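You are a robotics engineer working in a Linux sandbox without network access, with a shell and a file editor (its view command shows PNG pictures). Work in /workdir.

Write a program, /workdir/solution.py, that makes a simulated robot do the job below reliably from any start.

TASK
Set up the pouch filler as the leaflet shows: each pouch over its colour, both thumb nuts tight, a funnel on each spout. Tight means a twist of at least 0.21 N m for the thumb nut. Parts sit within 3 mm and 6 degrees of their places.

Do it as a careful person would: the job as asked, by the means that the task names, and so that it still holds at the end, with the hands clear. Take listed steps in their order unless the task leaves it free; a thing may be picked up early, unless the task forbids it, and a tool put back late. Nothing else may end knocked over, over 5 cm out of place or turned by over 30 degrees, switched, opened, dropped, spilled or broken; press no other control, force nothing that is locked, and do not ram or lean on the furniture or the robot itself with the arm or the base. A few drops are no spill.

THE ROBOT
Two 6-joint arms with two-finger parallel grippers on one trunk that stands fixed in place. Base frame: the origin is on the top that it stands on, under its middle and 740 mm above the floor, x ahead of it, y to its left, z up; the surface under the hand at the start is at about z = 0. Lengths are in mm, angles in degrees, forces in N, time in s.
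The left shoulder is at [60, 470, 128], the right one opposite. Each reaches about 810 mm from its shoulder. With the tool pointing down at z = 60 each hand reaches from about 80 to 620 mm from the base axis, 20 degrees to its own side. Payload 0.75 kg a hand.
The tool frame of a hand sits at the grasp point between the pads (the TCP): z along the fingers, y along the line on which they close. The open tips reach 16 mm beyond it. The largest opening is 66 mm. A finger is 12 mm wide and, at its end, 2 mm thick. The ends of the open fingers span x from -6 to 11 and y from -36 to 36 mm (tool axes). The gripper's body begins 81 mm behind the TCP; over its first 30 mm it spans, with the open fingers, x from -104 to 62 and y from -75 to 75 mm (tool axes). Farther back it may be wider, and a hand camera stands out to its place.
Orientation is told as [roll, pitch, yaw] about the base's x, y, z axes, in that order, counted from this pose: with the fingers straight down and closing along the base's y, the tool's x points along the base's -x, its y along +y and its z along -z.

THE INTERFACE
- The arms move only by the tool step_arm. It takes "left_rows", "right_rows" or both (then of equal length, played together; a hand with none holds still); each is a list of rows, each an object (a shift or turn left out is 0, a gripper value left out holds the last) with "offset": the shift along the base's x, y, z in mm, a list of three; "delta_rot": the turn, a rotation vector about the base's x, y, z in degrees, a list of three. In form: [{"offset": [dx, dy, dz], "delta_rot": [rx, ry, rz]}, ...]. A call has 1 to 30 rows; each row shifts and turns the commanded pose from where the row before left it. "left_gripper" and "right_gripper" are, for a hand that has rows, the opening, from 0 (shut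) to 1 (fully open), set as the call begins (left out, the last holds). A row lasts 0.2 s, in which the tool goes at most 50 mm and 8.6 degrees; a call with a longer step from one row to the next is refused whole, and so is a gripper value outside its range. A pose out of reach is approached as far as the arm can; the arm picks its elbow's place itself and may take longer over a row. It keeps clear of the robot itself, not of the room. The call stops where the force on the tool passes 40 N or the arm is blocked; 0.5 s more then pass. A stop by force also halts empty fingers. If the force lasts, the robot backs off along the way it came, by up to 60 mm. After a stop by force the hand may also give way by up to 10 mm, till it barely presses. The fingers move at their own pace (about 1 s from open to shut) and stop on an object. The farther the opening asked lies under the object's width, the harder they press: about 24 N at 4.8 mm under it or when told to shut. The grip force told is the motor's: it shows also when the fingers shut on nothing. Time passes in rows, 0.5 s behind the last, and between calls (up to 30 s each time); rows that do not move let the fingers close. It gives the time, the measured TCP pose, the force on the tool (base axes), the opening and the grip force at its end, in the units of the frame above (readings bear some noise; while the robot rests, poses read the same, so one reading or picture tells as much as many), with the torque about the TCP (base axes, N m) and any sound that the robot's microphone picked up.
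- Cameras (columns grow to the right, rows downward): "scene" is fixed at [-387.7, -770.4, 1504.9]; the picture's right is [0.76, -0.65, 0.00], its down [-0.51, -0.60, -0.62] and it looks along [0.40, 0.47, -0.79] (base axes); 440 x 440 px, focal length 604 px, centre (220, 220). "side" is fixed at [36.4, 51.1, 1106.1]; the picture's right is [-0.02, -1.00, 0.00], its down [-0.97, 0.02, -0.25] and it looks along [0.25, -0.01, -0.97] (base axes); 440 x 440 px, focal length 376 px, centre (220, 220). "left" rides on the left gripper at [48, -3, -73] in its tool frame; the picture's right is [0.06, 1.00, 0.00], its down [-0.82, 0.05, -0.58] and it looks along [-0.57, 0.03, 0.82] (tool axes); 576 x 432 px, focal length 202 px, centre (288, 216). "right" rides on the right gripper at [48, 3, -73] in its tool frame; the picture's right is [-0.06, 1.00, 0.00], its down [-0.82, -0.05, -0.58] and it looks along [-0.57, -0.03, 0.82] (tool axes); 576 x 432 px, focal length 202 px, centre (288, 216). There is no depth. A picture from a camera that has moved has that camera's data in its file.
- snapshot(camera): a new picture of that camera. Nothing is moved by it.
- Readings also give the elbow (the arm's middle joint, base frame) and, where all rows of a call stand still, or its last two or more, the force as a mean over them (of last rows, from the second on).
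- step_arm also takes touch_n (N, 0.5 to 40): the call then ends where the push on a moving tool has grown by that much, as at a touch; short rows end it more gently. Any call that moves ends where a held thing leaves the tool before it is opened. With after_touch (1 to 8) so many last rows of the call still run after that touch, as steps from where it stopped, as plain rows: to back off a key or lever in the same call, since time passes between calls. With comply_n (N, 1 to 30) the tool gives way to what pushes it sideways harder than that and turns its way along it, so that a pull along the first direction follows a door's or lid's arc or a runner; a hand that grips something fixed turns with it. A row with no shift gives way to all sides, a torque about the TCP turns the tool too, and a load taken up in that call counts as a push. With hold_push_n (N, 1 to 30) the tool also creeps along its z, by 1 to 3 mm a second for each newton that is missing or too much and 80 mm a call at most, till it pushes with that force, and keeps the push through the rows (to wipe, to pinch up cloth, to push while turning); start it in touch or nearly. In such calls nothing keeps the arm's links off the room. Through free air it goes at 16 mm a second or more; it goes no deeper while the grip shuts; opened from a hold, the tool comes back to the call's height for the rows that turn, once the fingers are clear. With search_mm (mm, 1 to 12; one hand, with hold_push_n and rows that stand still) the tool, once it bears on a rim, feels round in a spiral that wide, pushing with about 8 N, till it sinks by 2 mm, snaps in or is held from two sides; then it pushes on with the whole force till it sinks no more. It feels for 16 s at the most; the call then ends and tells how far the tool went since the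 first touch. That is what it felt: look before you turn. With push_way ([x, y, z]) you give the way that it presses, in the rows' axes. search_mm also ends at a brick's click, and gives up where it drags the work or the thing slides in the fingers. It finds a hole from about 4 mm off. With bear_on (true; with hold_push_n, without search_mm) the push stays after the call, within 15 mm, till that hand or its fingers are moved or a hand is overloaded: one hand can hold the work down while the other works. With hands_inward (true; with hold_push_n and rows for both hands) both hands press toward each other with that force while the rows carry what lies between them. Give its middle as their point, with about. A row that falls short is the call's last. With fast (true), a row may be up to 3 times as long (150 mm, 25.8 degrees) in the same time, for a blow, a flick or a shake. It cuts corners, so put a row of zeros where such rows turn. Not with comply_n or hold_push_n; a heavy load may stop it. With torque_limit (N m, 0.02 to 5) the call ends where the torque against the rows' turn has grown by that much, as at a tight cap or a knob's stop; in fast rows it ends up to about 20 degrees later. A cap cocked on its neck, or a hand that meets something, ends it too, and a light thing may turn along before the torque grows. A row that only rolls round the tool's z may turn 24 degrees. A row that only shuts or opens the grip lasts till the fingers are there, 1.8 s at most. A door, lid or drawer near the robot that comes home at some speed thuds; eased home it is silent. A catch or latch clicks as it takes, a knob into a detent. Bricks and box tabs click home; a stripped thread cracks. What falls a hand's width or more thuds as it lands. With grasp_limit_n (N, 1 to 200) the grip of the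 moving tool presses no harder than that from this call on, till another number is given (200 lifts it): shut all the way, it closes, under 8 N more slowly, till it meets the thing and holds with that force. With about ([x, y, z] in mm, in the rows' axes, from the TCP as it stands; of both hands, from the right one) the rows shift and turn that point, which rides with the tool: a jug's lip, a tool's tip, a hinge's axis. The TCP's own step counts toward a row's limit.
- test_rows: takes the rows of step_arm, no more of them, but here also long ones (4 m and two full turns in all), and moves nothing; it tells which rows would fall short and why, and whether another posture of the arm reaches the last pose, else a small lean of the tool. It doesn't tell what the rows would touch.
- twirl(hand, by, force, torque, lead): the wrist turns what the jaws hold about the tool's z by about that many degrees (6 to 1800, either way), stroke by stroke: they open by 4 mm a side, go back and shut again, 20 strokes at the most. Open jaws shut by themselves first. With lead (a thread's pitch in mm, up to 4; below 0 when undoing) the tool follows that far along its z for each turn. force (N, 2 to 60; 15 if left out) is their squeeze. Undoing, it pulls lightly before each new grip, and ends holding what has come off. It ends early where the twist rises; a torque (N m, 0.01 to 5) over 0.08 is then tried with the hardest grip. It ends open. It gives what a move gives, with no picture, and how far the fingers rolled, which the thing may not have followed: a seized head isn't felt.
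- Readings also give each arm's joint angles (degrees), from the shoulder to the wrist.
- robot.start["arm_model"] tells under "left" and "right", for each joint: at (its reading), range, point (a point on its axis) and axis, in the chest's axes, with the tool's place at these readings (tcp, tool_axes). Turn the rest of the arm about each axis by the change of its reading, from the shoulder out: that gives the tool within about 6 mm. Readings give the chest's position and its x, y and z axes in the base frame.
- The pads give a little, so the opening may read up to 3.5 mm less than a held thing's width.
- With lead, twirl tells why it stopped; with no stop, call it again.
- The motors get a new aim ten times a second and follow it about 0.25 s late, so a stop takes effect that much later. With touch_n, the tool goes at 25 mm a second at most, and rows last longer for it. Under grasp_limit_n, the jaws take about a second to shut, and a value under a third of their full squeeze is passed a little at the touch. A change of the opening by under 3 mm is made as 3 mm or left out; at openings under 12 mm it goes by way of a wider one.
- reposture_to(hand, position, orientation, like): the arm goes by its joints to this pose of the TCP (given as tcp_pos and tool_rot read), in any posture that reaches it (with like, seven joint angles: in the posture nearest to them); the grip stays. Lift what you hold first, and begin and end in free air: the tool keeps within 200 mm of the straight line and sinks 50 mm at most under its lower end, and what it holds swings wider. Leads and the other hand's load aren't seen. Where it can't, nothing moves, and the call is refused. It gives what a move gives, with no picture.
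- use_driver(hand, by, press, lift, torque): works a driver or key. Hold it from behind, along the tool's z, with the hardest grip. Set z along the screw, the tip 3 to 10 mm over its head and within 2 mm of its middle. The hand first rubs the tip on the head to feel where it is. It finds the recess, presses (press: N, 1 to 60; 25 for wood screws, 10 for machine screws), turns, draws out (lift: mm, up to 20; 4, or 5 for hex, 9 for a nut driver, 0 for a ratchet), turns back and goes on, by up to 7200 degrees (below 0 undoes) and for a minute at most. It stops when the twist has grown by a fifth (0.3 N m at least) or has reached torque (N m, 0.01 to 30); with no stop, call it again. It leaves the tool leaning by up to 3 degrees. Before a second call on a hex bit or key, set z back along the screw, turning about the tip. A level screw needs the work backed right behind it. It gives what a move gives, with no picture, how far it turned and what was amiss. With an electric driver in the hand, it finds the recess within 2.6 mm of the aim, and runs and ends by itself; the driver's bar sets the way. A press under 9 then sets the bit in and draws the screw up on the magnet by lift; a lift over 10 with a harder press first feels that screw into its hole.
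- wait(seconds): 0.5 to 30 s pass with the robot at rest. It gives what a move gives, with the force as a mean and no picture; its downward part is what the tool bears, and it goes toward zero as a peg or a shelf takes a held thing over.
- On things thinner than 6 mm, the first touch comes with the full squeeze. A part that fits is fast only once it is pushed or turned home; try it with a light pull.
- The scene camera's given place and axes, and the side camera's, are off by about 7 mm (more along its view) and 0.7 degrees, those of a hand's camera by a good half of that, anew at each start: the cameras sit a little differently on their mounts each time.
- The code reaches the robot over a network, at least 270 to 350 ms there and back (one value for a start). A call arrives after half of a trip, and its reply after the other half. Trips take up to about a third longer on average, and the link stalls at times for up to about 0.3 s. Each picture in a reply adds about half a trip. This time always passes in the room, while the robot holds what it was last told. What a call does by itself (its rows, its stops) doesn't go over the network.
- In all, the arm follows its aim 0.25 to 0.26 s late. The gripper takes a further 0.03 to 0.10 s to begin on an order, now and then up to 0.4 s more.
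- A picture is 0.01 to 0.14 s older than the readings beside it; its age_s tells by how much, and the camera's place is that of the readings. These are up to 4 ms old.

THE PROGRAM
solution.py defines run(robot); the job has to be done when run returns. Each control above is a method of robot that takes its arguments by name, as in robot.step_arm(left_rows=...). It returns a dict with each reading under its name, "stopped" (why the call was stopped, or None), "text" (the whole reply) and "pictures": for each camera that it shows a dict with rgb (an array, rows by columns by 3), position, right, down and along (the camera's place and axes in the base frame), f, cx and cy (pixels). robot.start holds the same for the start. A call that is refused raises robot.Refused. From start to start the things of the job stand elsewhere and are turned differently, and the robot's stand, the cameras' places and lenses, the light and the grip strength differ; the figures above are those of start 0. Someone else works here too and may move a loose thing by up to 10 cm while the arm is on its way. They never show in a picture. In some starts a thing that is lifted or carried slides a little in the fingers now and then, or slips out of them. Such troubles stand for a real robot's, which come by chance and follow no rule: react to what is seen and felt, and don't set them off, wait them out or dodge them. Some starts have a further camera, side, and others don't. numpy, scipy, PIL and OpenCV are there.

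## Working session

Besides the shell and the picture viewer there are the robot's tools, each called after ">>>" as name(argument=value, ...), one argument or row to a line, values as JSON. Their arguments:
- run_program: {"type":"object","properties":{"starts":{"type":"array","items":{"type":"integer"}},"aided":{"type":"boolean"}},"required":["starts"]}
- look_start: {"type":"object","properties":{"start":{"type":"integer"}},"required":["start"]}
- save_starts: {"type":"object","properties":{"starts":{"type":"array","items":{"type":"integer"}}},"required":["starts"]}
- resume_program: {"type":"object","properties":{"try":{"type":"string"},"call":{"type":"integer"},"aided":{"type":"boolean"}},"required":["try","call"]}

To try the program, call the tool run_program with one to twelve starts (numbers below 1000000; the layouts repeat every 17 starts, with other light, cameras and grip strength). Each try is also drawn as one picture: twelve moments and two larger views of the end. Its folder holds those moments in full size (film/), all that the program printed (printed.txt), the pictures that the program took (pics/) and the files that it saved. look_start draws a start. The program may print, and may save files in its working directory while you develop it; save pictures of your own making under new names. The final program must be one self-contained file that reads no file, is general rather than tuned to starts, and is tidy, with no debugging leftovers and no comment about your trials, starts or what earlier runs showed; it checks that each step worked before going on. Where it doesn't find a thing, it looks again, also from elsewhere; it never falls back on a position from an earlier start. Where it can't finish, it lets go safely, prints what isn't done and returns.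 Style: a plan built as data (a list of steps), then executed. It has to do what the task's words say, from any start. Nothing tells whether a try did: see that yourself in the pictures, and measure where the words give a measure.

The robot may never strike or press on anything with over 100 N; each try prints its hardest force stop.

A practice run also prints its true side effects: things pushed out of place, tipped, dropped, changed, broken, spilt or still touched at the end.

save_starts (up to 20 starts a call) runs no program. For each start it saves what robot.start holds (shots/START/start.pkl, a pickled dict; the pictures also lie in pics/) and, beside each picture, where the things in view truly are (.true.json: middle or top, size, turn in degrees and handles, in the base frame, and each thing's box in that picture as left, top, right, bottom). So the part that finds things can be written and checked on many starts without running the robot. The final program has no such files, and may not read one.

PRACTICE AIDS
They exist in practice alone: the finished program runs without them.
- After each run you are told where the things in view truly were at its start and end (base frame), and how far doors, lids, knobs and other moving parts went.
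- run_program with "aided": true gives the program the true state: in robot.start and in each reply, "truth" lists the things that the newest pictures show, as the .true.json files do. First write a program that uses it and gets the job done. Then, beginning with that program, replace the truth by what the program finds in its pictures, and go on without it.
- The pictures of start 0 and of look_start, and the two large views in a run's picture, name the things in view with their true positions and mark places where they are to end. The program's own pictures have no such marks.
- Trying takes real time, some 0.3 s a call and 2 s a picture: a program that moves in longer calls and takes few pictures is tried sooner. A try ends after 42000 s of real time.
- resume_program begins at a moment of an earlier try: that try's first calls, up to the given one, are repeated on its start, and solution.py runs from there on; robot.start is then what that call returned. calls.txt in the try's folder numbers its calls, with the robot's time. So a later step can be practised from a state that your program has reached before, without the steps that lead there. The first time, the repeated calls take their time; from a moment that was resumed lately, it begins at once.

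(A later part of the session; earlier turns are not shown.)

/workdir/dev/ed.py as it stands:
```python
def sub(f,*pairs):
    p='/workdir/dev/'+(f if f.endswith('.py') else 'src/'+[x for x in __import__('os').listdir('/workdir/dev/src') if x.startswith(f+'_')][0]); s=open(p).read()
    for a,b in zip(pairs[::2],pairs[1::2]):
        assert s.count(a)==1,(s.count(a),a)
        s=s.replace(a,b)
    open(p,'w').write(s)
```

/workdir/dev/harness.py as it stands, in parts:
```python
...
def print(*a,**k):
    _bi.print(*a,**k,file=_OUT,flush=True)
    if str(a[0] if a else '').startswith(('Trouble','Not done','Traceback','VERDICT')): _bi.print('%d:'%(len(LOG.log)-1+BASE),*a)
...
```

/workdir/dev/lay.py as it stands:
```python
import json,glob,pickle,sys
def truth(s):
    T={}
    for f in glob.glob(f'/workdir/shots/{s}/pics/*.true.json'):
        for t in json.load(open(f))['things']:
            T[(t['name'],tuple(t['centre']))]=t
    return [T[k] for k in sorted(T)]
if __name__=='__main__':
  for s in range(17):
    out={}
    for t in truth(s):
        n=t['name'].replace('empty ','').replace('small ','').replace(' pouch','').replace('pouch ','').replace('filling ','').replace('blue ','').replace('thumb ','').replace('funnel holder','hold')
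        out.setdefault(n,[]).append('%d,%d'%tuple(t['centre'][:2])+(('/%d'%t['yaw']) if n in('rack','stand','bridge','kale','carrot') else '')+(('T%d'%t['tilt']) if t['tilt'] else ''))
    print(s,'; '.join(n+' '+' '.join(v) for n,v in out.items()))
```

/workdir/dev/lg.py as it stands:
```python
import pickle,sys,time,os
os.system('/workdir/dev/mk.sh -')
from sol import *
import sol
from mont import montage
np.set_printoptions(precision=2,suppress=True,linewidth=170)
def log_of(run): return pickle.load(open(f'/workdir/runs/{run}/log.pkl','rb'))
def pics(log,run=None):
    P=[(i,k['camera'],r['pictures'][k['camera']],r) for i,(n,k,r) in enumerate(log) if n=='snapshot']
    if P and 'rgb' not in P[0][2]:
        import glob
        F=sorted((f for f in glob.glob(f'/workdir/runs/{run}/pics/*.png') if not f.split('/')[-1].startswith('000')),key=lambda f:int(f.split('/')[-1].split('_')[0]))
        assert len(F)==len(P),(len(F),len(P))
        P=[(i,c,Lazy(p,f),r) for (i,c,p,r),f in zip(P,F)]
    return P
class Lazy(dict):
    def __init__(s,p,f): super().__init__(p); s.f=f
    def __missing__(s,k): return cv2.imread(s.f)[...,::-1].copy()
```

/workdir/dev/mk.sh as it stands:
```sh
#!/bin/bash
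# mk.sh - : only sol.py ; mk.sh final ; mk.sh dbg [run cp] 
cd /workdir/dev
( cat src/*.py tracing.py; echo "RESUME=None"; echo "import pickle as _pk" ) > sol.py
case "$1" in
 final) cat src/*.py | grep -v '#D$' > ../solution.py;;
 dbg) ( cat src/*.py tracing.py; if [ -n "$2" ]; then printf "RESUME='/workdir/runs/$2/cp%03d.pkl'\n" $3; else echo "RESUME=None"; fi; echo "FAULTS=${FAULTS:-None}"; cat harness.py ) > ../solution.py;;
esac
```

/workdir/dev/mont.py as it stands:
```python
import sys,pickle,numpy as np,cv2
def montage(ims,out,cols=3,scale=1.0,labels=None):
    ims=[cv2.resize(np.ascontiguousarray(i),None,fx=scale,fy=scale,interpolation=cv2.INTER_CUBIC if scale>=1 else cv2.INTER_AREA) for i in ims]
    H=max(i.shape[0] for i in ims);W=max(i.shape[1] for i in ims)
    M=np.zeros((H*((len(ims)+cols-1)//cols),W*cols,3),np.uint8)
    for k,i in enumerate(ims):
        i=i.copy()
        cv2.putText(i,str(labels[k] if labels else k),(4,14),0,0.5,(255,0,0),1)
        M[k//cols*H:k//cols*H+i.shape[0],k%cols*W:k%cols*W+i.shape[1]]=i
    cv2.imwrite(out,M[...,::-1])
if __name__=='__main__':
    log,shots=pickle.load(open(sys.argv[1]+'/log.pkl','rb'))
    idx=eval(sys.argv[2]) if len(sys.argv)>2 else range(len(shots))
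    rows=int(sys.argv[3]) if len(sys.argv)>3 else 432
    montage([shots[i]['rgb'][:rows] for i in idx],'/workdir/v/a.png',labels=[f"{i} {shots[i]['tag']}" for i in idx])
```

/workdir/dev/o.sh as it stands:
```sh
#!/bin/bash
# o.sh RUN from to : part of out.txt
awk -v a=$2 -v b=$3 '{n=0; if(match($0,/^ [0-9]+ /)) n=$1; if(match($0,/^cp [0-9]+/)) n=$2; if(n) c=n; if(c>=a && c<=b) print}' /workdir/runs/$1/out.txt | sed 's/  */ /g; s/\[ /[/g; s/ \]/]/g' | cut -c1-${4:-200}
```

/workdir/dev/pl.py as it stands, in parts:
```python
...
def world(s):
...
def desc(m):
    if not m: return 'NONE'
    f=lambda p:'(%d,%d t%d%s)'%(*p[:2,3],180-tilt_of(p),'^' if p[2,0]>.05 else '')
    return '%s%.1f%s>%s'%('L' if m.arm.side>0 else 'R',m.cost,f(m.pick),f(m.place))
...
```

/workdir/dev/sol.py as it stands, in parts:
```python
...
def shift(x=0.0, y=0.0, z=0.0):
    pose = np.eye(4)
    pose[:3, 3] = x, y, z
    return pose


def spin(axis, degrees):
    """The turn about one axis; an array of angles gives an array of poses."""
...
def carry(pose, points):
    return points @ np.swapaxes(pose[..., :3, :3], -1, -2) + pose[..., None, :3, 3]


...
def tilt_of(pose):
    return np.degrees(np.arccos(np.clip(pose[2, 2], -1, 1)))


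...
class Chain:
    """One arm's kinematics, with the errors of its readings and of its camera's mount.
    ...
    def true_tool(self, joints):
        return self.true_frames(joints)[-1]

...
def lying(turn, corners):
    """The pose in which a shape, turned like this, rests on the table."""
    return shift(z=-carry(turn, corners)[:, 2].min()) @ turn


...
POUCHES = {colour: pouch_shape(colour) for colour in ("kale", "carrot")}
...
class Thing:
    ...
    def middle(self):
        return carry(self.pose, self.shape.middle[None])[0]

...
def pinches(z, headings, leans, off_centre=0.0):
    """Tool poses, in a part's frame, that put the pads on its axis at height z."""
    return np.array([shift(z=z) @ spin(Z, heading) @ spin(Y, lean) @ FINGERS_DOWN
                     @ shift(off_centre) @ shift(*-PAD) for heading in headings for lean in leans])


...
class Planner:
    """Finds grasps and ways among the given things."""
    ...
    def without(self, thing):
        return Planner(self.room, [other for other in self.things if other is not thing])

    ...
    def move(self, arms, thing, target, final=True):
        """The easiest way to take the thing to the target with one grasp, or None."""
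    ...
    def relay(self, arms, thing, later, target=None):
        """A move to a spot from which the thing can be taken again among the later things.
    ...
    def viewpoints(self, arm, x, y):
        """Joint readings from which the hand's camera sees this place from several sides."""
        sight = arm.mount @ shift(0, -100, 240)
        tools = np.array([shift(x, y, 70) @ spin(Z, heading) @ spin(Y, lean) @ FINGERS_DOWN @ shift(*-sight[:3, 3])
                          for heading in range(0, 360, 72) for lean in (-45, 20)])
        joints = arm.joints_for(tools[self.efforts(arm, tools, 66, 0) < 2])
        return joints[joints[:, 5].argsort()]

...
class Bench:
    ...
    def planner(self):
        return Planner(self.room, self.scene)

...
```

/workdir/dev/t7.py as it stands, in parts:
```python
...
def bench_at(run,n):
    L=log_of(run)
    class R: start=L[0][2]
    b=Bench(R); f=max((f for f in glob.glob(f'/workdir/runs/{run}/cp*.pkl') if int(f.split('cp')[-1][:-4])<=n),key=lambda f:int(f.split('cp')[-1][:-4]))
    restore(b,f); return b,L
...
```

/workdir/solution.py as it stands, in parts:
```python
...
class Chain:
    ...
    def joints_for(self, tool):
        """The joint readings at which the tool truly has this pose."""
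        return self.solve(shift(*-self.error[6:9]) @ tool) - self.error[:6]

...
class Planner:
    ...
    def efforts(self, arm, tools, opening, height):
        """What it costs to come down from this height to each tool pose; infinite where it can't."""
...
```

```bash
cd /workdir/dev; cat > t8.py <<'E'
from pl import *
arms=[Chain(s,np.eye(4)) for s in(1,-1)]
room,S=world(1); st=[t for t in S if t.name=='stand'][0]; room.clutter[:]=999; room.bare[:]=True
C=dict(a=('nut',shift(150,0,138),spin(Y,180)),b=('nut',shift(150,0,138),spin(Y,90)@spin(Z,22.5)),c=('nut',shift(150,0,138),spin(Y,45)@spin(Z,22.5)),d=('funnel',shift(85,0,120),spin(Y,180)),e=('kale',shift(85,0,13)@spin(Z,90),spin(X,98)),f=('funnel',shift(85,0,120),spin(Y,72)))
for n,at,turn in [C[k] for k in sys.argv[1]]:
 for xy in eval(sys.argv[2]):
  for h in eval(sys.argv[3]):
    t=[t for t in S if t.name==n][0]; p0=t.pose; r=spin(Z,h)@lying(turn,t.shape.corners); t.pose=shift(*(xy-carry(r,t.shape.middle[None])[0,:2]))@r; tg=st.pose@at; out=[]; t0=time.time()
    S1=[x for x in S if x is t or x.name in('stand','leaflet')]
    for k in range(4):
        P=Planner(room,S1); m=P.move(arms,t,tg)
        if m and m.cost<5: out.append('final '+desc(m)); break
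        m=P.relay(arms,t,P.without(t),tg) or P.relay(arms,t,P.without(t))
        out.append(desc(m)+(' T%d'%tilt_of(m.target) if m else ''))
        if not m: break
        t.pose=m.target
    print(n,'%d'%tilt_of(turn),xy,h,'%.0fs'%(time.time()-t0),' | '.join(out),flush=True); t.pose=p0
E
timeout 500 python t8.py abc "[(200,-120)]" "(0,160)" & timeout 500 python t8.py e "[(200,-120),(200,0),(350,-330)]" "range(0,360,45)"; wait; python -c "
from lg import *
s=POUCHES['kale']; print(carry(s.rests[1],np.array([[0,0,104.],[0,0,118],[0,0,0]])), carry(s.rests[1],s.corners)[:,2].min())"
```

```text
kale 98 (200, -120) 0 0s final R3.9(200,-177 t37^)>(357,-98 t59)
kale 98 (200, -120) 45 1s R4.6(240,-160 t37^)>(145,-90 t59) T0 | final R0.0(148,-86 t0)>(357,-86 t0)
kale 98 (200, -120) 90 0s NONE
kale 98 (200, -120) 135 0s final L4.2(240,-79 t37^)>(357,-81 t59)
kale 98 (200, -120) 180 0s final L2.3(200,-62 t37^)>(357,-81 t59)
kale 98 (200, -120) 225 0s NONE
kale 98 (200, -120) 270 0s final R3.8(142,-120 t37^)>(357,-98 t59)
kale 98 (200, -120) 315 0s final R3.9(159,-160 t37^)>(357,-98 t59)
kale 98 (200, 0) 0 0s final R4.4(200,-57 t37^)>(357,-98 t59)
kale 98 (200, 0) 45 0s NONE
kale 98 (200, 0) 90 0s final L4.4(257,0 t37^)>(357,-81 t59)
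kale 98 (200, 0) 135 0s NONE
kale 98 (200, 0) 180 0s final L2.6(200,57 t37^)>(357,-81 t59)
kale 98 (200, 0) 225 0s final L2.3(159,40 t37^)>(357,-81 t59)
kale 98 (200, 0) 270 0s NONE
kale 98 (200, 0) 315 0s final R4.1(159,-40 t37^)>(357,-98 t59)
kale 98 (350, -330) 0 0s final R3.8(350,-387 t37^)>(357,-98 t59)
kale 98 (350, -330) 45 0s final R3.8(390,-370 t37^)>(357,-98 t59)
kale 98 (350, -330) 90 0s NONE
kale 98 (350, -330) 135 0s final R3.8(390,-289 t37^)>(357,-98 t59)
kale 98 (350, -330) 180 0s NONE
kale 98 (350, -330) 225 0s final R3.8(309,-289 t37^)>(357,-98 t59)
kale 98 (350, -330) 270 0s final R3.9(292,-330 t37^)>(357,-98 t59)
kale 98 (350, -330) 315 0s final R4.1(309,-370 t37^)>(357,-98 t59)
nut 180 (200, -120) 0 9s R1.8(203,-128 t29^)>(219,-116 t60) T90 | R5.8(238,-116 t35^)>(208,-119 t54) T0 | final R0.6(216,-116 t0)>(357,-155 t0)
nut 180 (200, -120) 160 9s R1.8(190,-120 t29^)>(218,-114 t60) T90 | R2.5(235,-106 t30^)>(207,-116 t59) T0 | final R0.6(216,-116 t0)>(357,-155 t0)
nut 90 (200, -120) 0 5s R0.0(198,-120 t0)>(184,-124 t0) T90 | R2.6(184,-139 t45^)>(178,-118 t45) T0 | final R0.6(184,-116 t0)>(357,-155 t0)
nut 90 (200, -120) 160 0s R2.5(188,-115 t30^)>(207,-116 t59) T0 | final R0.6(216,-116 t0)>(357,-155 t0)
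nut 45 (200, -120) 0 0s R1.2(206,-120 t5^)>(179,-116 t40) T0 | final R0.6(184,-116 t0)>(357,-155 t0)
nut 45 (200, -120) 160 0s final R4.3(191,-117 t45)>(357,-155 t0)
[[   0.   -102.99    7.52]
 [   0.   -116.85    5.57]
 [   0.      0.     22.  ]] -0.6337952757403649
```

```bash
cd /workdir/dev; python - <<'E'
from ed import sub
sub('e','''SPOUT_PINCHES = pinches(106, (80, 90, 100), range(-60, 1, 10)), pinches(106, (30, 60, 120, 150), range(-60, 61, 20))
''','''SPOUT_PINCHES = (pinches(106, (80, 90, 100), range(-60, 1, 10)),
                 np.r_[pinches(106, (30, 60, 120, 150), range(-60, 61, 20)),
                       pinches(106, [90], range(-110, 111, 10))])
''')
E
timeout 500 python t8.py e "[(200,0),(350,-330)]" "(45,90,135,180,270)"; python -m pyflakes sol.py 2>&1 | head; cat > t10.py <<'E'
from t7 import *
b,L=bench_at('018_start1',1278)
for xy in ((363,0),(200,-100),(600,400),(150,300),(450,-380)):
  print(xy,[len(b.planner.viewpoints(a,*xy)) for a in b.arms])
a=b.arms[0]; print(b.planner.viewpoints(a,363,0).round(), a.true_tool(b.planner.viewpoints(a,363,0))[:,:3,3].round())
E
python t10.py
```

```text
kale 98 (200, 0) 45 1s R2.4(236,-36 t7^)>(128,35 t90) T0 | final R0.1(118,44 t10)>(356,-88 t10)
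kale 98 (200, 0) 90 0s final L4.4(257,0 t37^)>(357,-81 t59)
kale 98 (200, 0) 135 1s L2.4(236,36 t7^)>(128,-43 t90) T0 | final R0.1(118,-52 t10)>(357,-88 t10)
kale 98 (200, 0) 180 0s final L2.6(200,57 t37^)>(357,-81 t59)
kale 98 (200, 0) 270 1s L5.9(153,0 t18)>(206,-42 t79^) T0 | final R0.0(213,-48 t0)>(357,-86 t0)
kale 98 (350, -330) 45 0s final R3.8(390,-370 t37^)>(357,-98 t59)
kale 98 (350, -330) 90 1s R2.1(403,-330 t17^)>(312,-351 t80) T0 | final R0.0(311,-343 t0)>(357,-86 t0)
kale 98 (350, -330) 135 0s final R3.8(390,-289 t37^)>(357,-98 t59)
kale 98 (350, -330) 180 0s R2.8(350,-283 t18)>(344,-384 t79^) T0 | final R0.0(343,-375 t0)>(357,-86 t0)
kale 98 (350, -330) 270 0s final R3.9(292,-330 t37^)>(357,-98 t59)
python3.13: No module named pyflakes
(363, 0) [3, 2]
(200, -100) [2, 5]
(600, 400) [3, 0]
(150, 300) [4, 0]
(450, -380) [0, 7]
[[  63.   20.   60.   -9.   82. -154.]
 [  43.   -8.  119.   38.   36.  -55.]
 [  47.   31.   43.   17.   97.  121.]] [[324.  26. 248.]
 [321. 135. 187.]
 [376.  45. 248.]]
```

```bash
cd /workdir/dev; python - <<'E'
from ed import sub
sub('e','''                          for heading in range(0, 360, 72) for lean in (-45, 20)])
        joints = arm.joints_for(tools[self.efforts(arm, tools, 66, 0) < 2])
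        return joints[joints[:, 5].argsort()]
''','''                          for heading in range(0, 360, 20) for lean in (-45, -30, 5, 20)])
        joints = arm.joints_for(tools[self.efforts(arm, tools, 66, 0) < 2])
        return joints[joints[:, 5].argsort()][::len(joints) // 5 + 1]
''')
E
python t10.py; FAULTS="(0.3,3,0)" ./mk.sh dbg; python -c "
import ast,builtins,re
src=open('/workdir/solution.py').read(); t=ast.parse(src)
names={n.id for n in ast.walk(t) if isinstance(n,ast.Name) and isinstance(n.ctx,ast.Load)}
defs={n.id for n in ast.walk(t) if isinstance(n,ast.Name) and not isinstance(n.ctx,ast.Load)}|{n.name for n in ast.walk(t) if isinstance(n,(ast.FunctionDef,ast.ClassDef,ast.ExceptHandler))}|{n.arg for n in ast.walk(t) if isinstance(n,ast.arg)}|{(a.asname or a.name) for n in ast.walk(t) if isinstance(n,(ast.Import,ast.ImportFrom)) for a in n.names}
print(names-defs-set(dir(builtins)))
at={n.attr for n in ast.walk(t) if isinstance(n,ast.Attribute) and isinstance(n.value,ast.Name) and n.value.id in('bench','arm','planner','self','view','thing','move','shape')}
st={n.attr for n in ast.walk(t) if isinstance(n,ast.Attribute) and isinstance(n.ctx,ast.Store)}
print(at-st-defs)" | tee /dev/null
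```

```text
(363, 0) [5, 5]
(200, -100) [4, 5]
(600, 400) [4, 0]
(150, 300) [5, 2]
(450, -380) [0, 5]
[[  62.   20.   62.   -8.   81. -159.]
 [  36.   31.   52.   30.   95.  -82.]
 [  54.  -12.  122.   10.   26.  -14.]
 [  75.   11.   83.  -26.   71.   59.]
 [  52.   20.   61.    9.   83.  151.]] [[326.  28. 248.]
 [418.  91. 220.]
 [294. 124. 187.]
 [263.  38. 220.]
 [353.  45. 248.]]
{'LOG'}
{'_replace', 'place'}
```

>>> run_program(
  starts=[19,22,26,27],
  aided=true,
)

```text
start 19: the program ran to its end; ended at 2607 s after 1345 calls; force stops 0; side effects: none; picture: runs/019_start19/film.png
truly, at the start (base frame, mm): filling stand middle [369.0, -7.0, 71.0], turned -88.0 degrees; pouch rack middle [283.0, 312.0, 20.0], turned -84.0 degrees; blue bridge middle [256.0, -23.0, 5.0], turned -92.0 degrees; empty kale pouch middle [122.0, -85.0, 60.0], turned 122.0 degrees; small funnel middle [168.0, 194.0, 28.0], turned -93.0 degrees; empty kale pouch middle [236.0, -330.0, 60.0], turned -133.0 degrees; small funnel middle [419.0, 426.0, 28.0], turned -38.0 degrees; empty carrot pouch middle [412.0, -323.0, 60.0], turned 55.0 degrees; small funnel middle [377.0, 198.0, 21.0], turned 155.0 degrees; empty carrot pouch middle [453.0, -232.0, 60.0], turned -175.0 degrees; small funnel middle [493.0, 155.0, 28.0], turned 53.0 degrees; thumb nut middle [108.0, 16.0, 10.0], turned -15.0 degrees; thumb nut middle [486.0, -20.0, 10.0], turned 127.0 degrees; funnel holder middle [461.0, 293.0, 7.0], turned -94.0 degrees; leaflet middle [642.0, -5.0, 133.0], turned -90.0 degrees; pusher middle [398.0, -455.0, 39.0], turned -90.0 degrees
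truly, at the end (base frame, mm): filling stand middle [369.0, -7.0, 71.0], turned -88.0 degrees; pouch rack middle [370.0, -7.0, 28.0], turned -88.0 degrees; blue bridge middle [369.0, -7.0, 124.0], turned 92.0 degrees; empty kale pouch middle [367.0, 79.0, 72.0], turned -179.0 degrees; small funnel middle [371.0, -92.0, 148.0], turned -119.0 degrees; empty kale pouch middle [368.0, 22.0, 72.0], turned -2.0 degrees; small funnel middle [370.0, -36.0, 148.0], turned -150.0 degrees; empty carrot pouch middle [372.0, -92.0, 72.0], turned 2.0 degrees; small funnel middle [366.0, 79.0, 148.0], turned -163.0 degrees; empty carrot pouch middle [370.0, -36.0, 72.0], turned -179.0 degrees; small funnel middle [368.0, 21.0, 148.0], turned 96.0 degrees; thumb nut middle [374.0, -157.0, 139.0], turned 35.0 degrees; thumb nut middle [366.0, 143.0, 139.0], turned -11.0 degrees; auger middle [288.0, -460.0, 49.0], turned -90.0 degrees; pusher middle [398.0, -455.0, 39.0], turned -90.0 degrees; beaker middle [488.0, -465.0, 50.0], turned -90.0 degrees
108: Trouble in seating the rack at +0 mm along the stand: INJECTED drop of nut at [216. -20.   1.]
200: Trouble in seating the rack at +0 mm along the stand: INJECTED drop of rack at [317.  -5. 203.]
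482: Trouble in seating the kale at +28 mm along the stand: INJECTED drop of kale at [363.  19.  35.]
657: Trouble in seating the bridge at +0 mm along the stand: stopped in row 8 (right hand): the held thing left the tool; the commanded pose is now the measured one
753: Trouble in seating the bridge at +0 mm along the stand: stopped in row 7 (right hand): the held thing left the tool; the commanded pose is now the measured one
1345: VERDICT r1.0 b0.0 p1.1 f1.1 p0.5y-4 f0.5 p0.4 f0.6 p0.5 f0.5 n0.3 n2.2 cpu 137

start 22: the program ran to its end; ended at 2962 s after 1509 calls; force stops 0; side effects: none; picture: runs/019_start22/film.png
truly, at the start (base frame, mm): filling stand middle [351.0, 10.0, 71.0], turned -91.0 degrees; pouch rack middle [282.0, 389.0, 20.0], turned -89.0 degrees; blue bridge middle [218.0, -38.0, 5.0], turned -92.0 degrees; empty kale pouch middle [398.0, -283.0, 60.0], turned -127.0 degrees; small funnel middle [615.0, 355.0, 28.0], turned 132.0 degrees; empty kale pouch middle [271.0, -354.0, 60.0], turned -42.0 degrees; small funnel middle [622.0, 256.0, 28.0], turned -19.0 degrees; empty carrot pouch middle [488.0, -173.0, 60.0], turned -67.0 degrees; small funnel middle [82.0, 117.0, 28.0], turned -114.0 degrees; empty carrot pouch middle [499.0, -314.0, 60.0], turned 85.0 degrees; small funnel middle [466.0, 388.0, 28.0], turned 84.0 degrees; thumb nut middle [506.0, 136.0, 10.0], turned -144.0 degrees; thumb nut middle [480.0, -15.0, 10.0], turned -117.0 degrees; funnel holder middle [445.0, 302.0, 7.0], turned -88.0 degrees; leaflet middle [652.0, -9.0, 133.0], turned -90.0 degrees; auger middle [288.0, -460.0, 49.0], turned -90.0 degrees
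truly, at the end (base frame, mm): filling stand middle [351.0, 10.0, 71.0], turned -91.0 degrees; pouch rack middle [352.0, 10.0, 28.0], turned -91.0 degrees; blue bridge middle [351.0, 9.0, 124.0], turned -91.0 degrees; empty kale pouch middle [354.0, 96.0, 72.0], turned 2.0 degrees; small funnel middle [351.0, -19.0, 148.0], turned 111.0 degrees; empty kale pouch middle [353.0, 39.0, 72.0], turned 3.0 degrees; small funnel middle [353.0, 95.0, 148.0], turned -26.0 degrees; empty carrot pouch middle [350.0, -76.0, 72.0], turned 1.0 degrees; small funnel middle [349.0, -75.0, 148.0], turned -161.0 degrees; empty carrot pouch middle [351.0, -18.0, 72.0], turned -180.0 degrees; small funnel middle [352.0, 38.0, 148.0], turned -27.0 degrees; thumb nut middle [349.0, -140.0, 139.0], turned 20.0 degrees; thumb nut middle [354.0, 160.0, 139.0], turned 164.0 degrees; auger middle [288.0, -460.0, 49.0], turned -90.0 degrees; pusher middle [398.0, -455.0, 39.0], turned -90.0 degrees; beaker middle [488.0, -465.0, 50.0], turned -90.0 degrees
106: Trouble in seating the rack at +0 mm along the stand: stopped in row 27 (left hand): the held thing left the tool; the commanded pose is now the measured one
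326: Trouble in seating the kale at +86 mm along the stand: INJECTED drop of kale at [353.  96.  50.]
560: Trouble in seating the carrot at -28 mm along the stand: the carrot did not go into its seat
644: Trouble in seating the carrot at -28 mm along the stand: INJECTED drop of carrot at [ 344. -233.   33.]
860: Trouble in seating the bridge at +0 mm along the stand: stopped in row 6 (right hand): the held thing left the tool; the commanded pose is now the measured one
998: Trouble in seating the nut at +150 mm along the stand: INJECTED drop of nut at [151.  42.  25.]
1509: VERDICT r1.0 b1.0 p1.6y3 f0.7 p1.6y4 f0.7 p0.7y2 f0.7 p0.7 f0.7 n0.6 n0.4 cpu 141

start 26: the program ran to its end; ended at 691 s after 375 calls; force stops 0; side effects: none; picture: runs/019_start26/film.png
truly, at the start (base frame, mm): filling stand middle [357.0, 128.0, 71.0], turned -88.0 degrees; pouch rack middle [291.0, 465.0, 20.0], turned -88.0 degrees; blue bridge middle [205.0, 44.0, 5.0], turned -101.0 degrees; empty kale pouch middle [210.0, -212.0, 60.0], turned 10.0 degrees; small funnel middle [576.0, 389.0, 28.0], turned -97.0 degrees; empty kale pouch middle [469.0, -230.0, 60.0], turned -170.0 degrees; small funnel middle [556.0, 520.0, 28.0], turned 27.0 degrees; empty carrot pouch middle [335.0, -237.0, 60.0], turned -121.0 degrees; small funnel middle [108.0, 281.0, 28.0], turned -17.0 degrees; empty carrot pouch middle [454.0, -146.0, 60.0], turned 30.0 degrees; small funnel middle [410.0, 561.0, 28.0], turned -16.0 degrees; thumb nut middle [479.0, -7.0, 10.0], turned 152.0 degrees; thumb nut middle [566.0, -140.0, 10.0], turned -80.0 degrees; funnel holder middle [448.0, 395.0, 7.0], turned -90.0 degrees; leaflet middle [645.0, 107.0, 133.0], turned -91.0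 degrees; pusher middle [398.0, -355.0, 39.0], turned -90.0 degrees
truly, at the end (base frame, mm): filling stand middle [357.0, 128.0, 71.0], turned -88.0 degrees; pouch rack middle [274.0, 554.0, 20.0], turned -88.0 degrees; blue bridge middle [205.0, 44.0, 5.0], turned -101.0 degrees; empty kale pouch middle [210.0, -212.0, 60.0], turned 10.0 degrees; small funnel middle [576.0, 389.0, 28.0], turned -97.0 degrees; empty kale pouch middle [469.0, -230.0, 60.0], turned -170.0 degrees; small funnel middle [556.0, 520.0, 28.0], turned 27.0 degrees; empty carrot pouch middle [335.0, -237.0, 60.0], turned -121.0 degrees; small funnel middle [108.0, 281.0, 28.0], turned -17.0 degrees; empty carrot pouch middle [454.0, -146.0, 60.0], turned 30.0 degrees; small funnel middle [410.0, 561.0, 28.0], turned -16.0 degrees; thumb nut middle [123.0, 77.0, 10.0], turned -73.0 degrees; thumb nut middle [566.0, -140.0, 10.0], turned -80.0 degrees; auger middle [288.0, -360.0, 49.0], turned -90.0 degrees; pusher middle [398.0, -355.0, 39.0], turned -90.0 degrees; wiper cage middle [283.0, -475.0, 36.0], turned -90.0 degrees
87: Trouble in seating the rack at +0 mm along the stand: the rack is no longer where it was seen
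309: Trouble in seating the rack at +0 mm along the stand: the rack is no longer where it was seen
375: Not done: seating the rack at +0 mm along the stand
375: Not done: seating the kale at +86 mm along the stand
375: Not done: seating the kale at +28 mm along the stand
375: Not done: seating the carrot at -28 mm along the stand
375: Not done: seating the carrot at -86 mm along the stand
375: Not done: seating the bridge at +0 mm along the stand
375: Not done: seating the nut at +150 mm along the stand
375: Not done: tightening the nut at +150 mm along the stand
375: Not done: seating the nut at -150 mm along the stand
375: Not done: tightening the nut at -150 mm along the stand
375: Not done: seating the funnel at -86 mm along the stand
375: Not done: seating the funnel at -28 mm along the stand
375: Not done: seating the funnel at +28 mm along the stand
375: Not done: seating the funnel at +86 mm along the stand
375: Not done: checking the finished filler
375: VERDICT r434.1 b210.5y-13 p295.7y8 f307.4 p293.8y8 f386.2 p280.9y57 f281.9 p211.0y28 f371.9 n289.2 n268.5 cpu 61

start 27: the program ran to its end; ended at 1144 s after 597 calls; force stops 0; side effects: none; picture: runs/019_start27/film.png
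truly, at the start (base frame, mm): filling stand middle [345.0, 6.0, 71.0], turned -90.0 degrees; pouch rack middle [192.0, 301.0, 20.0], turned -6.0 degrees; blue bridge middle [240.0, -5.0, 5.0], turned -90.0 degrees; empty kale pouch middle [136.0, 5.0, 60.0], turned 172.0 degrees; small funnel middle [100.0, 78.0, 28.0], turned 14.0 degrees; empty kale pouch middle [404.0, -359.0, 60.0], turned -29.0 degrees; small funnel middle [558.0, 347.0, 28.0], turned -160.0 degrees; empty carrot pouch middle [213.0, -360.0, 60.0], turned -122.0 degrees; small funnel middle [381.0, 262.0, 33.0], turned -90.0 degrees; empty carrot pouch middle [264.0, -248.0, 60.0], turned -134.0 degrees; small funnel middle [333.0, 454.0, 28.0], turned -44.0 degrees; thumb nut middle [463.0, -164.0, 10.0], turned -43.0 degrees; thumb nut middle [465.0, -74.0, 10.0], turned -97.0 degrees; pusher middle [398.0, -455.0, 39.0], turned -90.0 degrees; beaker middle [488.0, -465.0, 50.0], turned -90.0 degrees; strainer middle [423.0, -575.0, 43.0], turned -90.0 degrees
truly, at the end (base frame, mm): filling stand middle [345.0, 6.0, 71.0], turned -90.0 degrees; pouch rack middle [345.0, 6.0, 28.0], turned -90.0 degrees; blue bridge middle [89.0, -176.0, 5.0], turned -135.0 degrees; empty kale pouch middle [345.0, 90.0, 72.0], turned 2.0 degrees; small funnel middle [100.0, 78.0, 28.0], turned 14.0 degrees; empty kale pouch middle [358.0, 20.0, 74.0], turned 26.0 degrees; small funnel middle [558.0, 347.0, 28.0], turned -160.0 degrees; empty carrot pouch middle [213.0, -360.0, 60.0], turned -122.0 degrees; small funnel middle [381.0, 262.0, 33.0], turned -90.0 degrees; empty carrot pouch middle [264.0, -248.0, 60.0], turned -134.0 degrees; small funnel middle [333.0, 454.0, 28.0], turned -44.0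 degrees; thumb nut middle [219.0, 113.0, 10.0], turned -132.0 degrees; thumb nut middle [476.0, -115.0, 10.0], turned -97.0 degrees; auger middle [288.0, -460.0, 49.0], turned -90.0 degrees; pusher middle [398.0, -455.0, 39.0], turned -90.0 degrees; beaker middle [488.0, -465.0, 50.0], turned -90.0 degrees
301: Trouble in seating the kale at +28 mm along the stand: stopped in row 5 (right hand): the held thing left the tool; the commanded pose is now the measured one
377: Trouble in seating the kale at +28 mm along the stand: no way to take the kale was found
431: Trouble in seating the kale at +28 mm along the stand: no way to take the kale was found
486: Trouble in seating the kale at +28 mm along the stand: no way to take the kale was found
541: Trouble in seating the kale at +28 mm along the stand: no way to take the kale was found
597: Not done: seating the kale at +28 mm along the stand
597: Not done: seating the carrot at -28 mm along the stand
597: Not done: seating the carrot at -86 mm along the stand
597: Not done: seating the bridge at +0 mm along the stand
597: Not done: seating the nut at +150 mm along the stand
597: Not done: tightening the nut at +150 mm along the stand
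597: Not done: seating the nut at -150 mm along the stand
597: Not done: tightening the nut at -150 mm along the stand
597: Not done: seating the funnel at -86 mm along the stand
597: Not done: seating the funnel at -28 mm along the stand
597: Not done: seating the funnel at +28 mm along the stand
597: Not done: seating the funnel at +86 mm along the stand
597: Not done: checking the finished filler
597: VERDICT r0.0 b335.9y-45 p1.5y2 f273.1 p19.6y26t53 f353.6 p310.2y58 f208.8 p187.3y46 f382.0 n185.4 n186.1 cpu 59
```

```bash
cd /workdir/dev; ls -l --time-style=full-iso ../runs/019_*/solution.py ../runs/019_*/film | grep -v png | awk '{print $7,$9}' | head -8; ./o.sh 019_start26 0 400 170; echo; ./o.sh 019_start27 280 440 170
```

```text
15:41:22.038220178 ../runs/019_start19/solution.py
15:41:22.326083811 ../runs/019_start22/solution.py
15:41:22.171761610 ../runs/019_start26/solution.py
15:41:22.466016982 ../runs/019_start27/solution.py
 
 
 
 
scene bri[203 47] sta[354 133] rac[282 469] hol[440 402] kal[211 -209] kal[470 -223] car[454 -140] car[336 -232] nut[478 0] nut[567 -132] fun[569 398] fun[401 568] fun[10
greenness [-3.3 -4.69 8.99 8.44]
cp 53 RELAY nut right 3.1 [477. -1.] [121. 76.] lean 20>20 tilt 0>0
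 57 approach nut s0.97/28 e[1.5 -2.7 1.7] y0.0 t0.0/0 slip [-1.8 -2.2 0. -0.6 -0.4 0.1]
 59 approach nut s0.97/29 e[1.3 -2.8 2.5] y0.0 t0.0/0 slip [-1.4 -2.3 0.9 -0.4 -0.3 0.2]
 62 approach nut s0.87/30 e[1.2 -2.9 3.] y0.0 t0.0/0 slip [-1.8 -2.5 1.4 -0.4 -0.3 0.2]
 gripped 27.7 [-0.4 -0.3 -2.7] 31.0
 69 pick nut s0.94/16 e[1.3 -1.4 4.3] y0.0 t0.5/0 slip [-1.2 -2.2 2.4 -0.2 0. 0.1]
 72 put_down nut s0.94/16 e[-0.9 -3.1 0.6] y0.0 t0.2/1 slip [-1.3 0.1 1.1 0.1 0. 0.1]
 82 put_down nut s0.77/29 e[0.7 -2.3 -0.3] y0.0 t0.0/0 slip [-0.2 0.9 1.3 0.2 0. 0.]
cp 83 STEP rack left 0.9 [286. 470.] [358. 133.] lean 0>0 tilt 0>0
 follow rack 0.37>0.56 kept
 87 approach rack s0.37/74 e[-2.4 -98.1 0.6] y1.0 t0.0/0 slip [-1. -0.7 0.4 -0.3 0.4 0.3]
Trouble in seating the rack at +0 mm along the stand: the rack is no longer where it was seen
 survey rack [270. 453. 21.] 0.48/417
 survey funnel [103. 282. 28.] 0.57/252
scene bri[203 47] sta[354 133] rac[270 453] hol[441 402] kal[211 -209] kal[470 -223] car[454 -140] car[337 -232] nut[120 79] nut[567 -132] fun[569 398] fun[401 568] fun[1
cp 141 STEP rack left 0.9 [273. 453.] [358. 133.] lean 0>0 tilt 0>0
 follow rack 0.44>0.45 kept
 145 approach rack s0.44/96 e[-0.2 -113.1 0.7] y0.9 t0.0/0 slip [0.7 -0.6 0.2 0. 0.5 0.1]
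 follow rack 0.41>0.44 kept
 147 approach rack s0.41/70 e[-0. -113. 0.7] y0.9 t0.0/0 slip [0.8 -0.3 0.3 -0. 0.4 0.1]
 follow rack 0.44>0.45 kept
 149 approach rack s0.44/51 e[-0.8 -113. 0.7] y0.8 t0.0/0 slip [-0.5 -0.2 0.3 -0.1 0.3 -0.]
 missed 12.1
cp 157 STEP rack left 0.9 [274. 453.] [358. 133.] lean 0>0 tilt 0>0
 follow rack 0.45>0.45 kept
 160 approach rack s0.45/97 e[-0.2 -113.1 0.5] y0.9 t0.0/0 slip [0.7 -0.5 0.3 -0. 0.4 0.1]
 follow rack 0.42>0.43 kept
 163 approach rack s0.42/72 e[0.1 -112.9 0.6] y0.9 t0.0/0 slip [0.6 -0.4 0.2 -0. 0.4 0.1]
 follow rack 0.45>0.45 kept
 166 approach rack s0.45/50 e[-0.5 -112.9 0.6] y0.8 t0.0/0 slip [0.2 -0.3 0.1 -0.1 0.3 0.]
 missed 12.1
cp 174 STEP rack left 0.9 [274. 452.] [358. 133.] lean 0>0 tilt 0>0
 follow rack 0.45>0.45 kept
 177 approach rack s0.45/97 e[0.1 -113.3 0.5] y0.9 t0.0/0 slip [0.9 -0.5 0.1 -0.1 0.4 0.1]
 follow rack 0.41>0.41 kept
 180 approach rack s0.41/68 e[0.3 -113. 0.6] y0.9 t0.0/0 slip [0.7 -0.1 0. -0. 0.4 0.]
 follow rack 0.44>0.45 kept
 182 approach rack s0.44/51 e[-0.3 -113. 1.] y0.8 t0.0/0 slip [0.3 -0.3 0. -0.1 0.3 -0.]
 missed 12.1
cp 190 STEP rack left 0.9 [275. 451.] [358. 133.] lean 0>0 tilt 0>0
 follow rack 0.44>0.44 kept
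 193 approach rack s0.44/96 e[0.2 -113.7 0.7] y0.9 t0.0/0 slip [1.1 -0.3 0.3 -0. 0.5 0.1]
 follow rack 0.41>0.44 kept
 196 approach rack s0.41/69 e[0.3 -113.7 0.7] y0.9 t0.0/0 slip [0.9 -0.2 0.5 -0. 0.4 0.]
 follow rack 0.42>0.43 kept
 198 approach rack s0.42/54 e[-0.4 -113.7 0.6] y0.8 t0.0/0 slip [-0.1 -0.3 0.1 -0.1 0.3 -0.]
 missed 12.1
cp 206 STEP rack left 0.9 [274. 451.] [358. 133.] lean 0>0 tilt 0>0
 follow rack 0.45>0.45 kept
 209 approach rack s0.45/97 e[0.1 -113.3 0.4] y0.9 t0.0/0 slip [0.8 -0.1 0.3 0. 0.4 0.1]
 follow rack 0.41>0.44 kept
 212 approach rack s0.41/69 e[0.2 -113.3 0.5] y0.9 t0.0/0 slip [0.8 -0.3 0.2 -0. 0.4 0.]
 follow rack 0.42>0.44 kept
 214 approach rack s0.42/51 e[0.2 -113.3 0.5] y0.9 t0.0/0 slip [0.6 -0.4 0.2 -0.1 0.4 0.]
 missed 12.1
cp 222 STEP rack left 0.9 [275. 450.] [358. 133.] lean 0>0 tilt 0>0
 follow rack 0.45>0.45 kept
 225 approach rack s0.45/97 e[0.2 -113.1 0.4] y0.9 t0.0/0 slip [0.9 -0.3 0.1 -0. 0.4 0.]
 follow rack 0.42>0.42 kept
 228 approach rack s0.42/70 e[0. -113. 0.5] y0.9 t0.0/0 slip [0.5 -0.5 0.2 -0. 0.4 0.1]
 follow rack 0.43>0.43 kept
 231 approach rack s0.43/55 e[-0.3 -113. 0.5] y0.8 t0.0/0 slip [0.2 -0. 0. -0.1 0.3 -0.]
 missed 12.1
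cp 239 STEP rack left 0.9 [274. 450.] [358. 133.] lean 0>0 tilt 0>0
 follow rack 0.45>0.45 kept
 242 approach rack s0.45/97 e[0.2 -113. 0.4] y0.9 t0.0/0 slip [0.9 -0.1 -0.1 -0.1 0.4 0.]
 follow rack 0.42>0.44 kept
 245 approach rack s0.42/73 e[0.1 -112.9 0.5] y0.9 t0.0/0 slip [0.8 -0.3 0. -0.1 0.5 0.1]
 follow rack 0.44>0.42 kept
 248 approach rack s0.44/51 e[-0.4 -113. 1.2] y0.6 t0.0/0 slip [0.3 -0.2 0.1 -0.1 0.4 0.]
 missed 12.1
cp 256 STEP rack left 0.9 [274. 449.] [358. 133.] lean 0>0 tilt 0>0
 follow rack 0.45>0.45 kept
 259 approach rack s0.45/97 e[-0.1 -112.5 0.8] y0.9 t0.0/0 slip [0.8 -0.3 0.6 -0.1 0.5 0.]
 follow rack 0.43>0.43 kept
 262 approach rack s0.43/69 e[0.3 -112.6 0.8] y0.8 t0.0/0 slip [0.7 -0.3 0.4 -0.1 0.5 0.]
 follow rack 0.43>0.44 kept
 265 approach rack s0.43/55 e[-0.2 -112.6 0.7] y0.9 t0.0/0 slip [0.1 -0.3 0.4 -0.1 0.4 0.]
 missed 12.1
cp 273 STEP rack left 0.9 [275. 449.] [358. 133.] lean 0>0 tilt 0>0
 follow rack 0.45>0.45 kept
 276 approach rack s0.45/98 e[0.1 -113.7 0.5] y1.0 t0.0/0 slip [0.7 -0.4 0.1 -0.1 0.4 0.1]
 follow rack 0.41>0.43 kept
 278 approach rack s0.41/69 e[0.7 -113.4 0.6] y1.0 t0.0/0 slip [1.1 -0.5 0.1 -0. 0.4 0.]
 follow rack 0.41>0.43 kept
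 280 approach rack s0.41/53 e[-0.5 -113.5 0.6] y0.9 t0.0/0 slip [-0.1 -0.1 0.4 -0.1 0.3 -0.]
 missed 12.1
cp 288 STEP rack left 0.9 [274. 448.] [358. 133.] lean 0>0 tilt 0>0
 follow rack 0.42>0.43 kept
 291 approach rack s0.42/96 e[0.4 -113.4 0.3] y0.9 t0.0/0 slip [1. -0.1 0.1 -0. 0.4 0.]
 follow rack 0.41>0.41 kept
 294 approach rack s0.41/68 e[0.4 -113.4 0.5] y1.0 t0.0/0 slip [0.9 -0.4 0.1 -0. 0.4 0.1]
 follow rack 0.44>0.44 kept
 296 approach rack s0.44/53 e[0.2 -113.4 0.4] y0.9 t0.0/0 slip [0.4 -0.2 0.1 -0.1 0.3 0.1]
 missed 12.1
cp 304 STEP rack left 0.9 [275. 448.] [358. 133.] lean 0>0 tilt 0>0
 follow rack 0.45>0.46 kept
 307 approach rack s0.45/98 e[0.2 -112.6 0.3] y0.9 t0.0/0 slip [0.9 -0.1 0.1 -0. 0.4 0.]
 follow rack 0.39>0.41 kept
 309 approach rack s0.39/71 e[0.5 -112.4 0.9] y1.1 t0.0/0 slip [1.2 -0.3 0.2 -0. 0.4 0.]
Trouble in seating the rack at +0 mm along the stand: the rack is no longer where it was seen
 survey rack [270. 446. 21.] 0.44/398
 survey funnel [102. 283. 28.] 0.57/251
scene bri[203 47] sta[354 133] hol[440 402] kal[211 -209] kal[470 -223] car[454 -140] car[336 -232] nut[120 79] nut[567 -132] fun[569 398] fun[401 568] fun[102 283] fun[5
Not done: seating the rack at +0 mm along the stand
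Not done: seating the kale at +86 mm along the stand
Not done: seating the kale at +28 mm along the stand
Not done: seating the carrot at -28 mm along the stand
Not done: seating the carrot at -86 mm along the stand
Not done: seating the bridge at +0 mm along the stand
Not done: seating the nut at +150 mm along the stand
Not done: tightening the nut at +150 mm along the stand
Not done: seating the nut at -150 mm along the stand
Not done: tightening the nut at -150 mm along the stand
Not done: seating the funnel at -86 mm along the stand
Not done: seating the funnel at -28 mm along the stand
Not done: seating the funnel at +28 mm along the stand
Not done: seating the funnel at +86 mm along the stand
Not done: checking the finished filler
VERDICT r434.1 b210.5y-13 p295.7y8 f307.4 p293.8y8 f386.2 p280.9y57 f281.9 p211.0y28 f371.9 n289.2 n268.5 cpu 61

 280 approach kale s0.78/80 e[-0.8 -0.9 -0.1] y-0.6 t0.0/0 slip [-1. -1. -0.9 -0.2 0. -0.1]
 283 approach kale s0.86/89 e[-0.4 -0.1 -0.2] y-0.4 t0.0/0 slip [-1.2 -0.4 -0.8 -0.2 -0.1 0.]
 286 approach kale s0.89/92 e[-0.6 -0.1 -0.2] y-0.8 t0.0/0 slip [-0.9 -0.5 -0.8 0. -0.1 0.]
 gripped 10.8 [1.1 -1.2 4.6] 7.9
 follow kale 0.45>0.78 kept
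 297 pick kale s0.45/76 e[0.9 0. -0.9] y-4.5 t0.4/1 slip [-0.8 -1. -1.2 -0.1 0.1 -0.1]
Trouble in seating the kale at +28 mm along the stand: stopped in row 5 (right hand): the held thing left the tool; the commanded pose is now the measured one
scene bri[87 -178] sta[344 5] hol[420 303] car[262 -250] car[211 -361] nut[475 -115] nut[217 111] fun[378 261] fun[555 346] fun[330 453] fun[98 77] kal[355 20]T53 gauge [
cp 377 Trouble in seating the kale at +28 mm along the stand: no way to take the kale was found
 survey funnel [98. 77. 27.] 0.60/227
scene bri[87 -178] sta[343 5] hol[420 303] car[262 -250] car[211 -361] nut[474 -115] nut[217 111] fun[379 261] fun[555 346] fun[330 453] fun[98 77] kal[355 20]T53 gauge [
cp 431 Trouble in seating the kale at +28 mm along the stand: no way to take the kale was found
scene bri[87 -178] sta[344 5] hol[420 305] car[262 -249] car[211 -361] nut[475 -115] nut[217 111] fun[378 261] fun[555 346] fun[330 452] fun[98 77] kal[355 20]T53 gauge [
```

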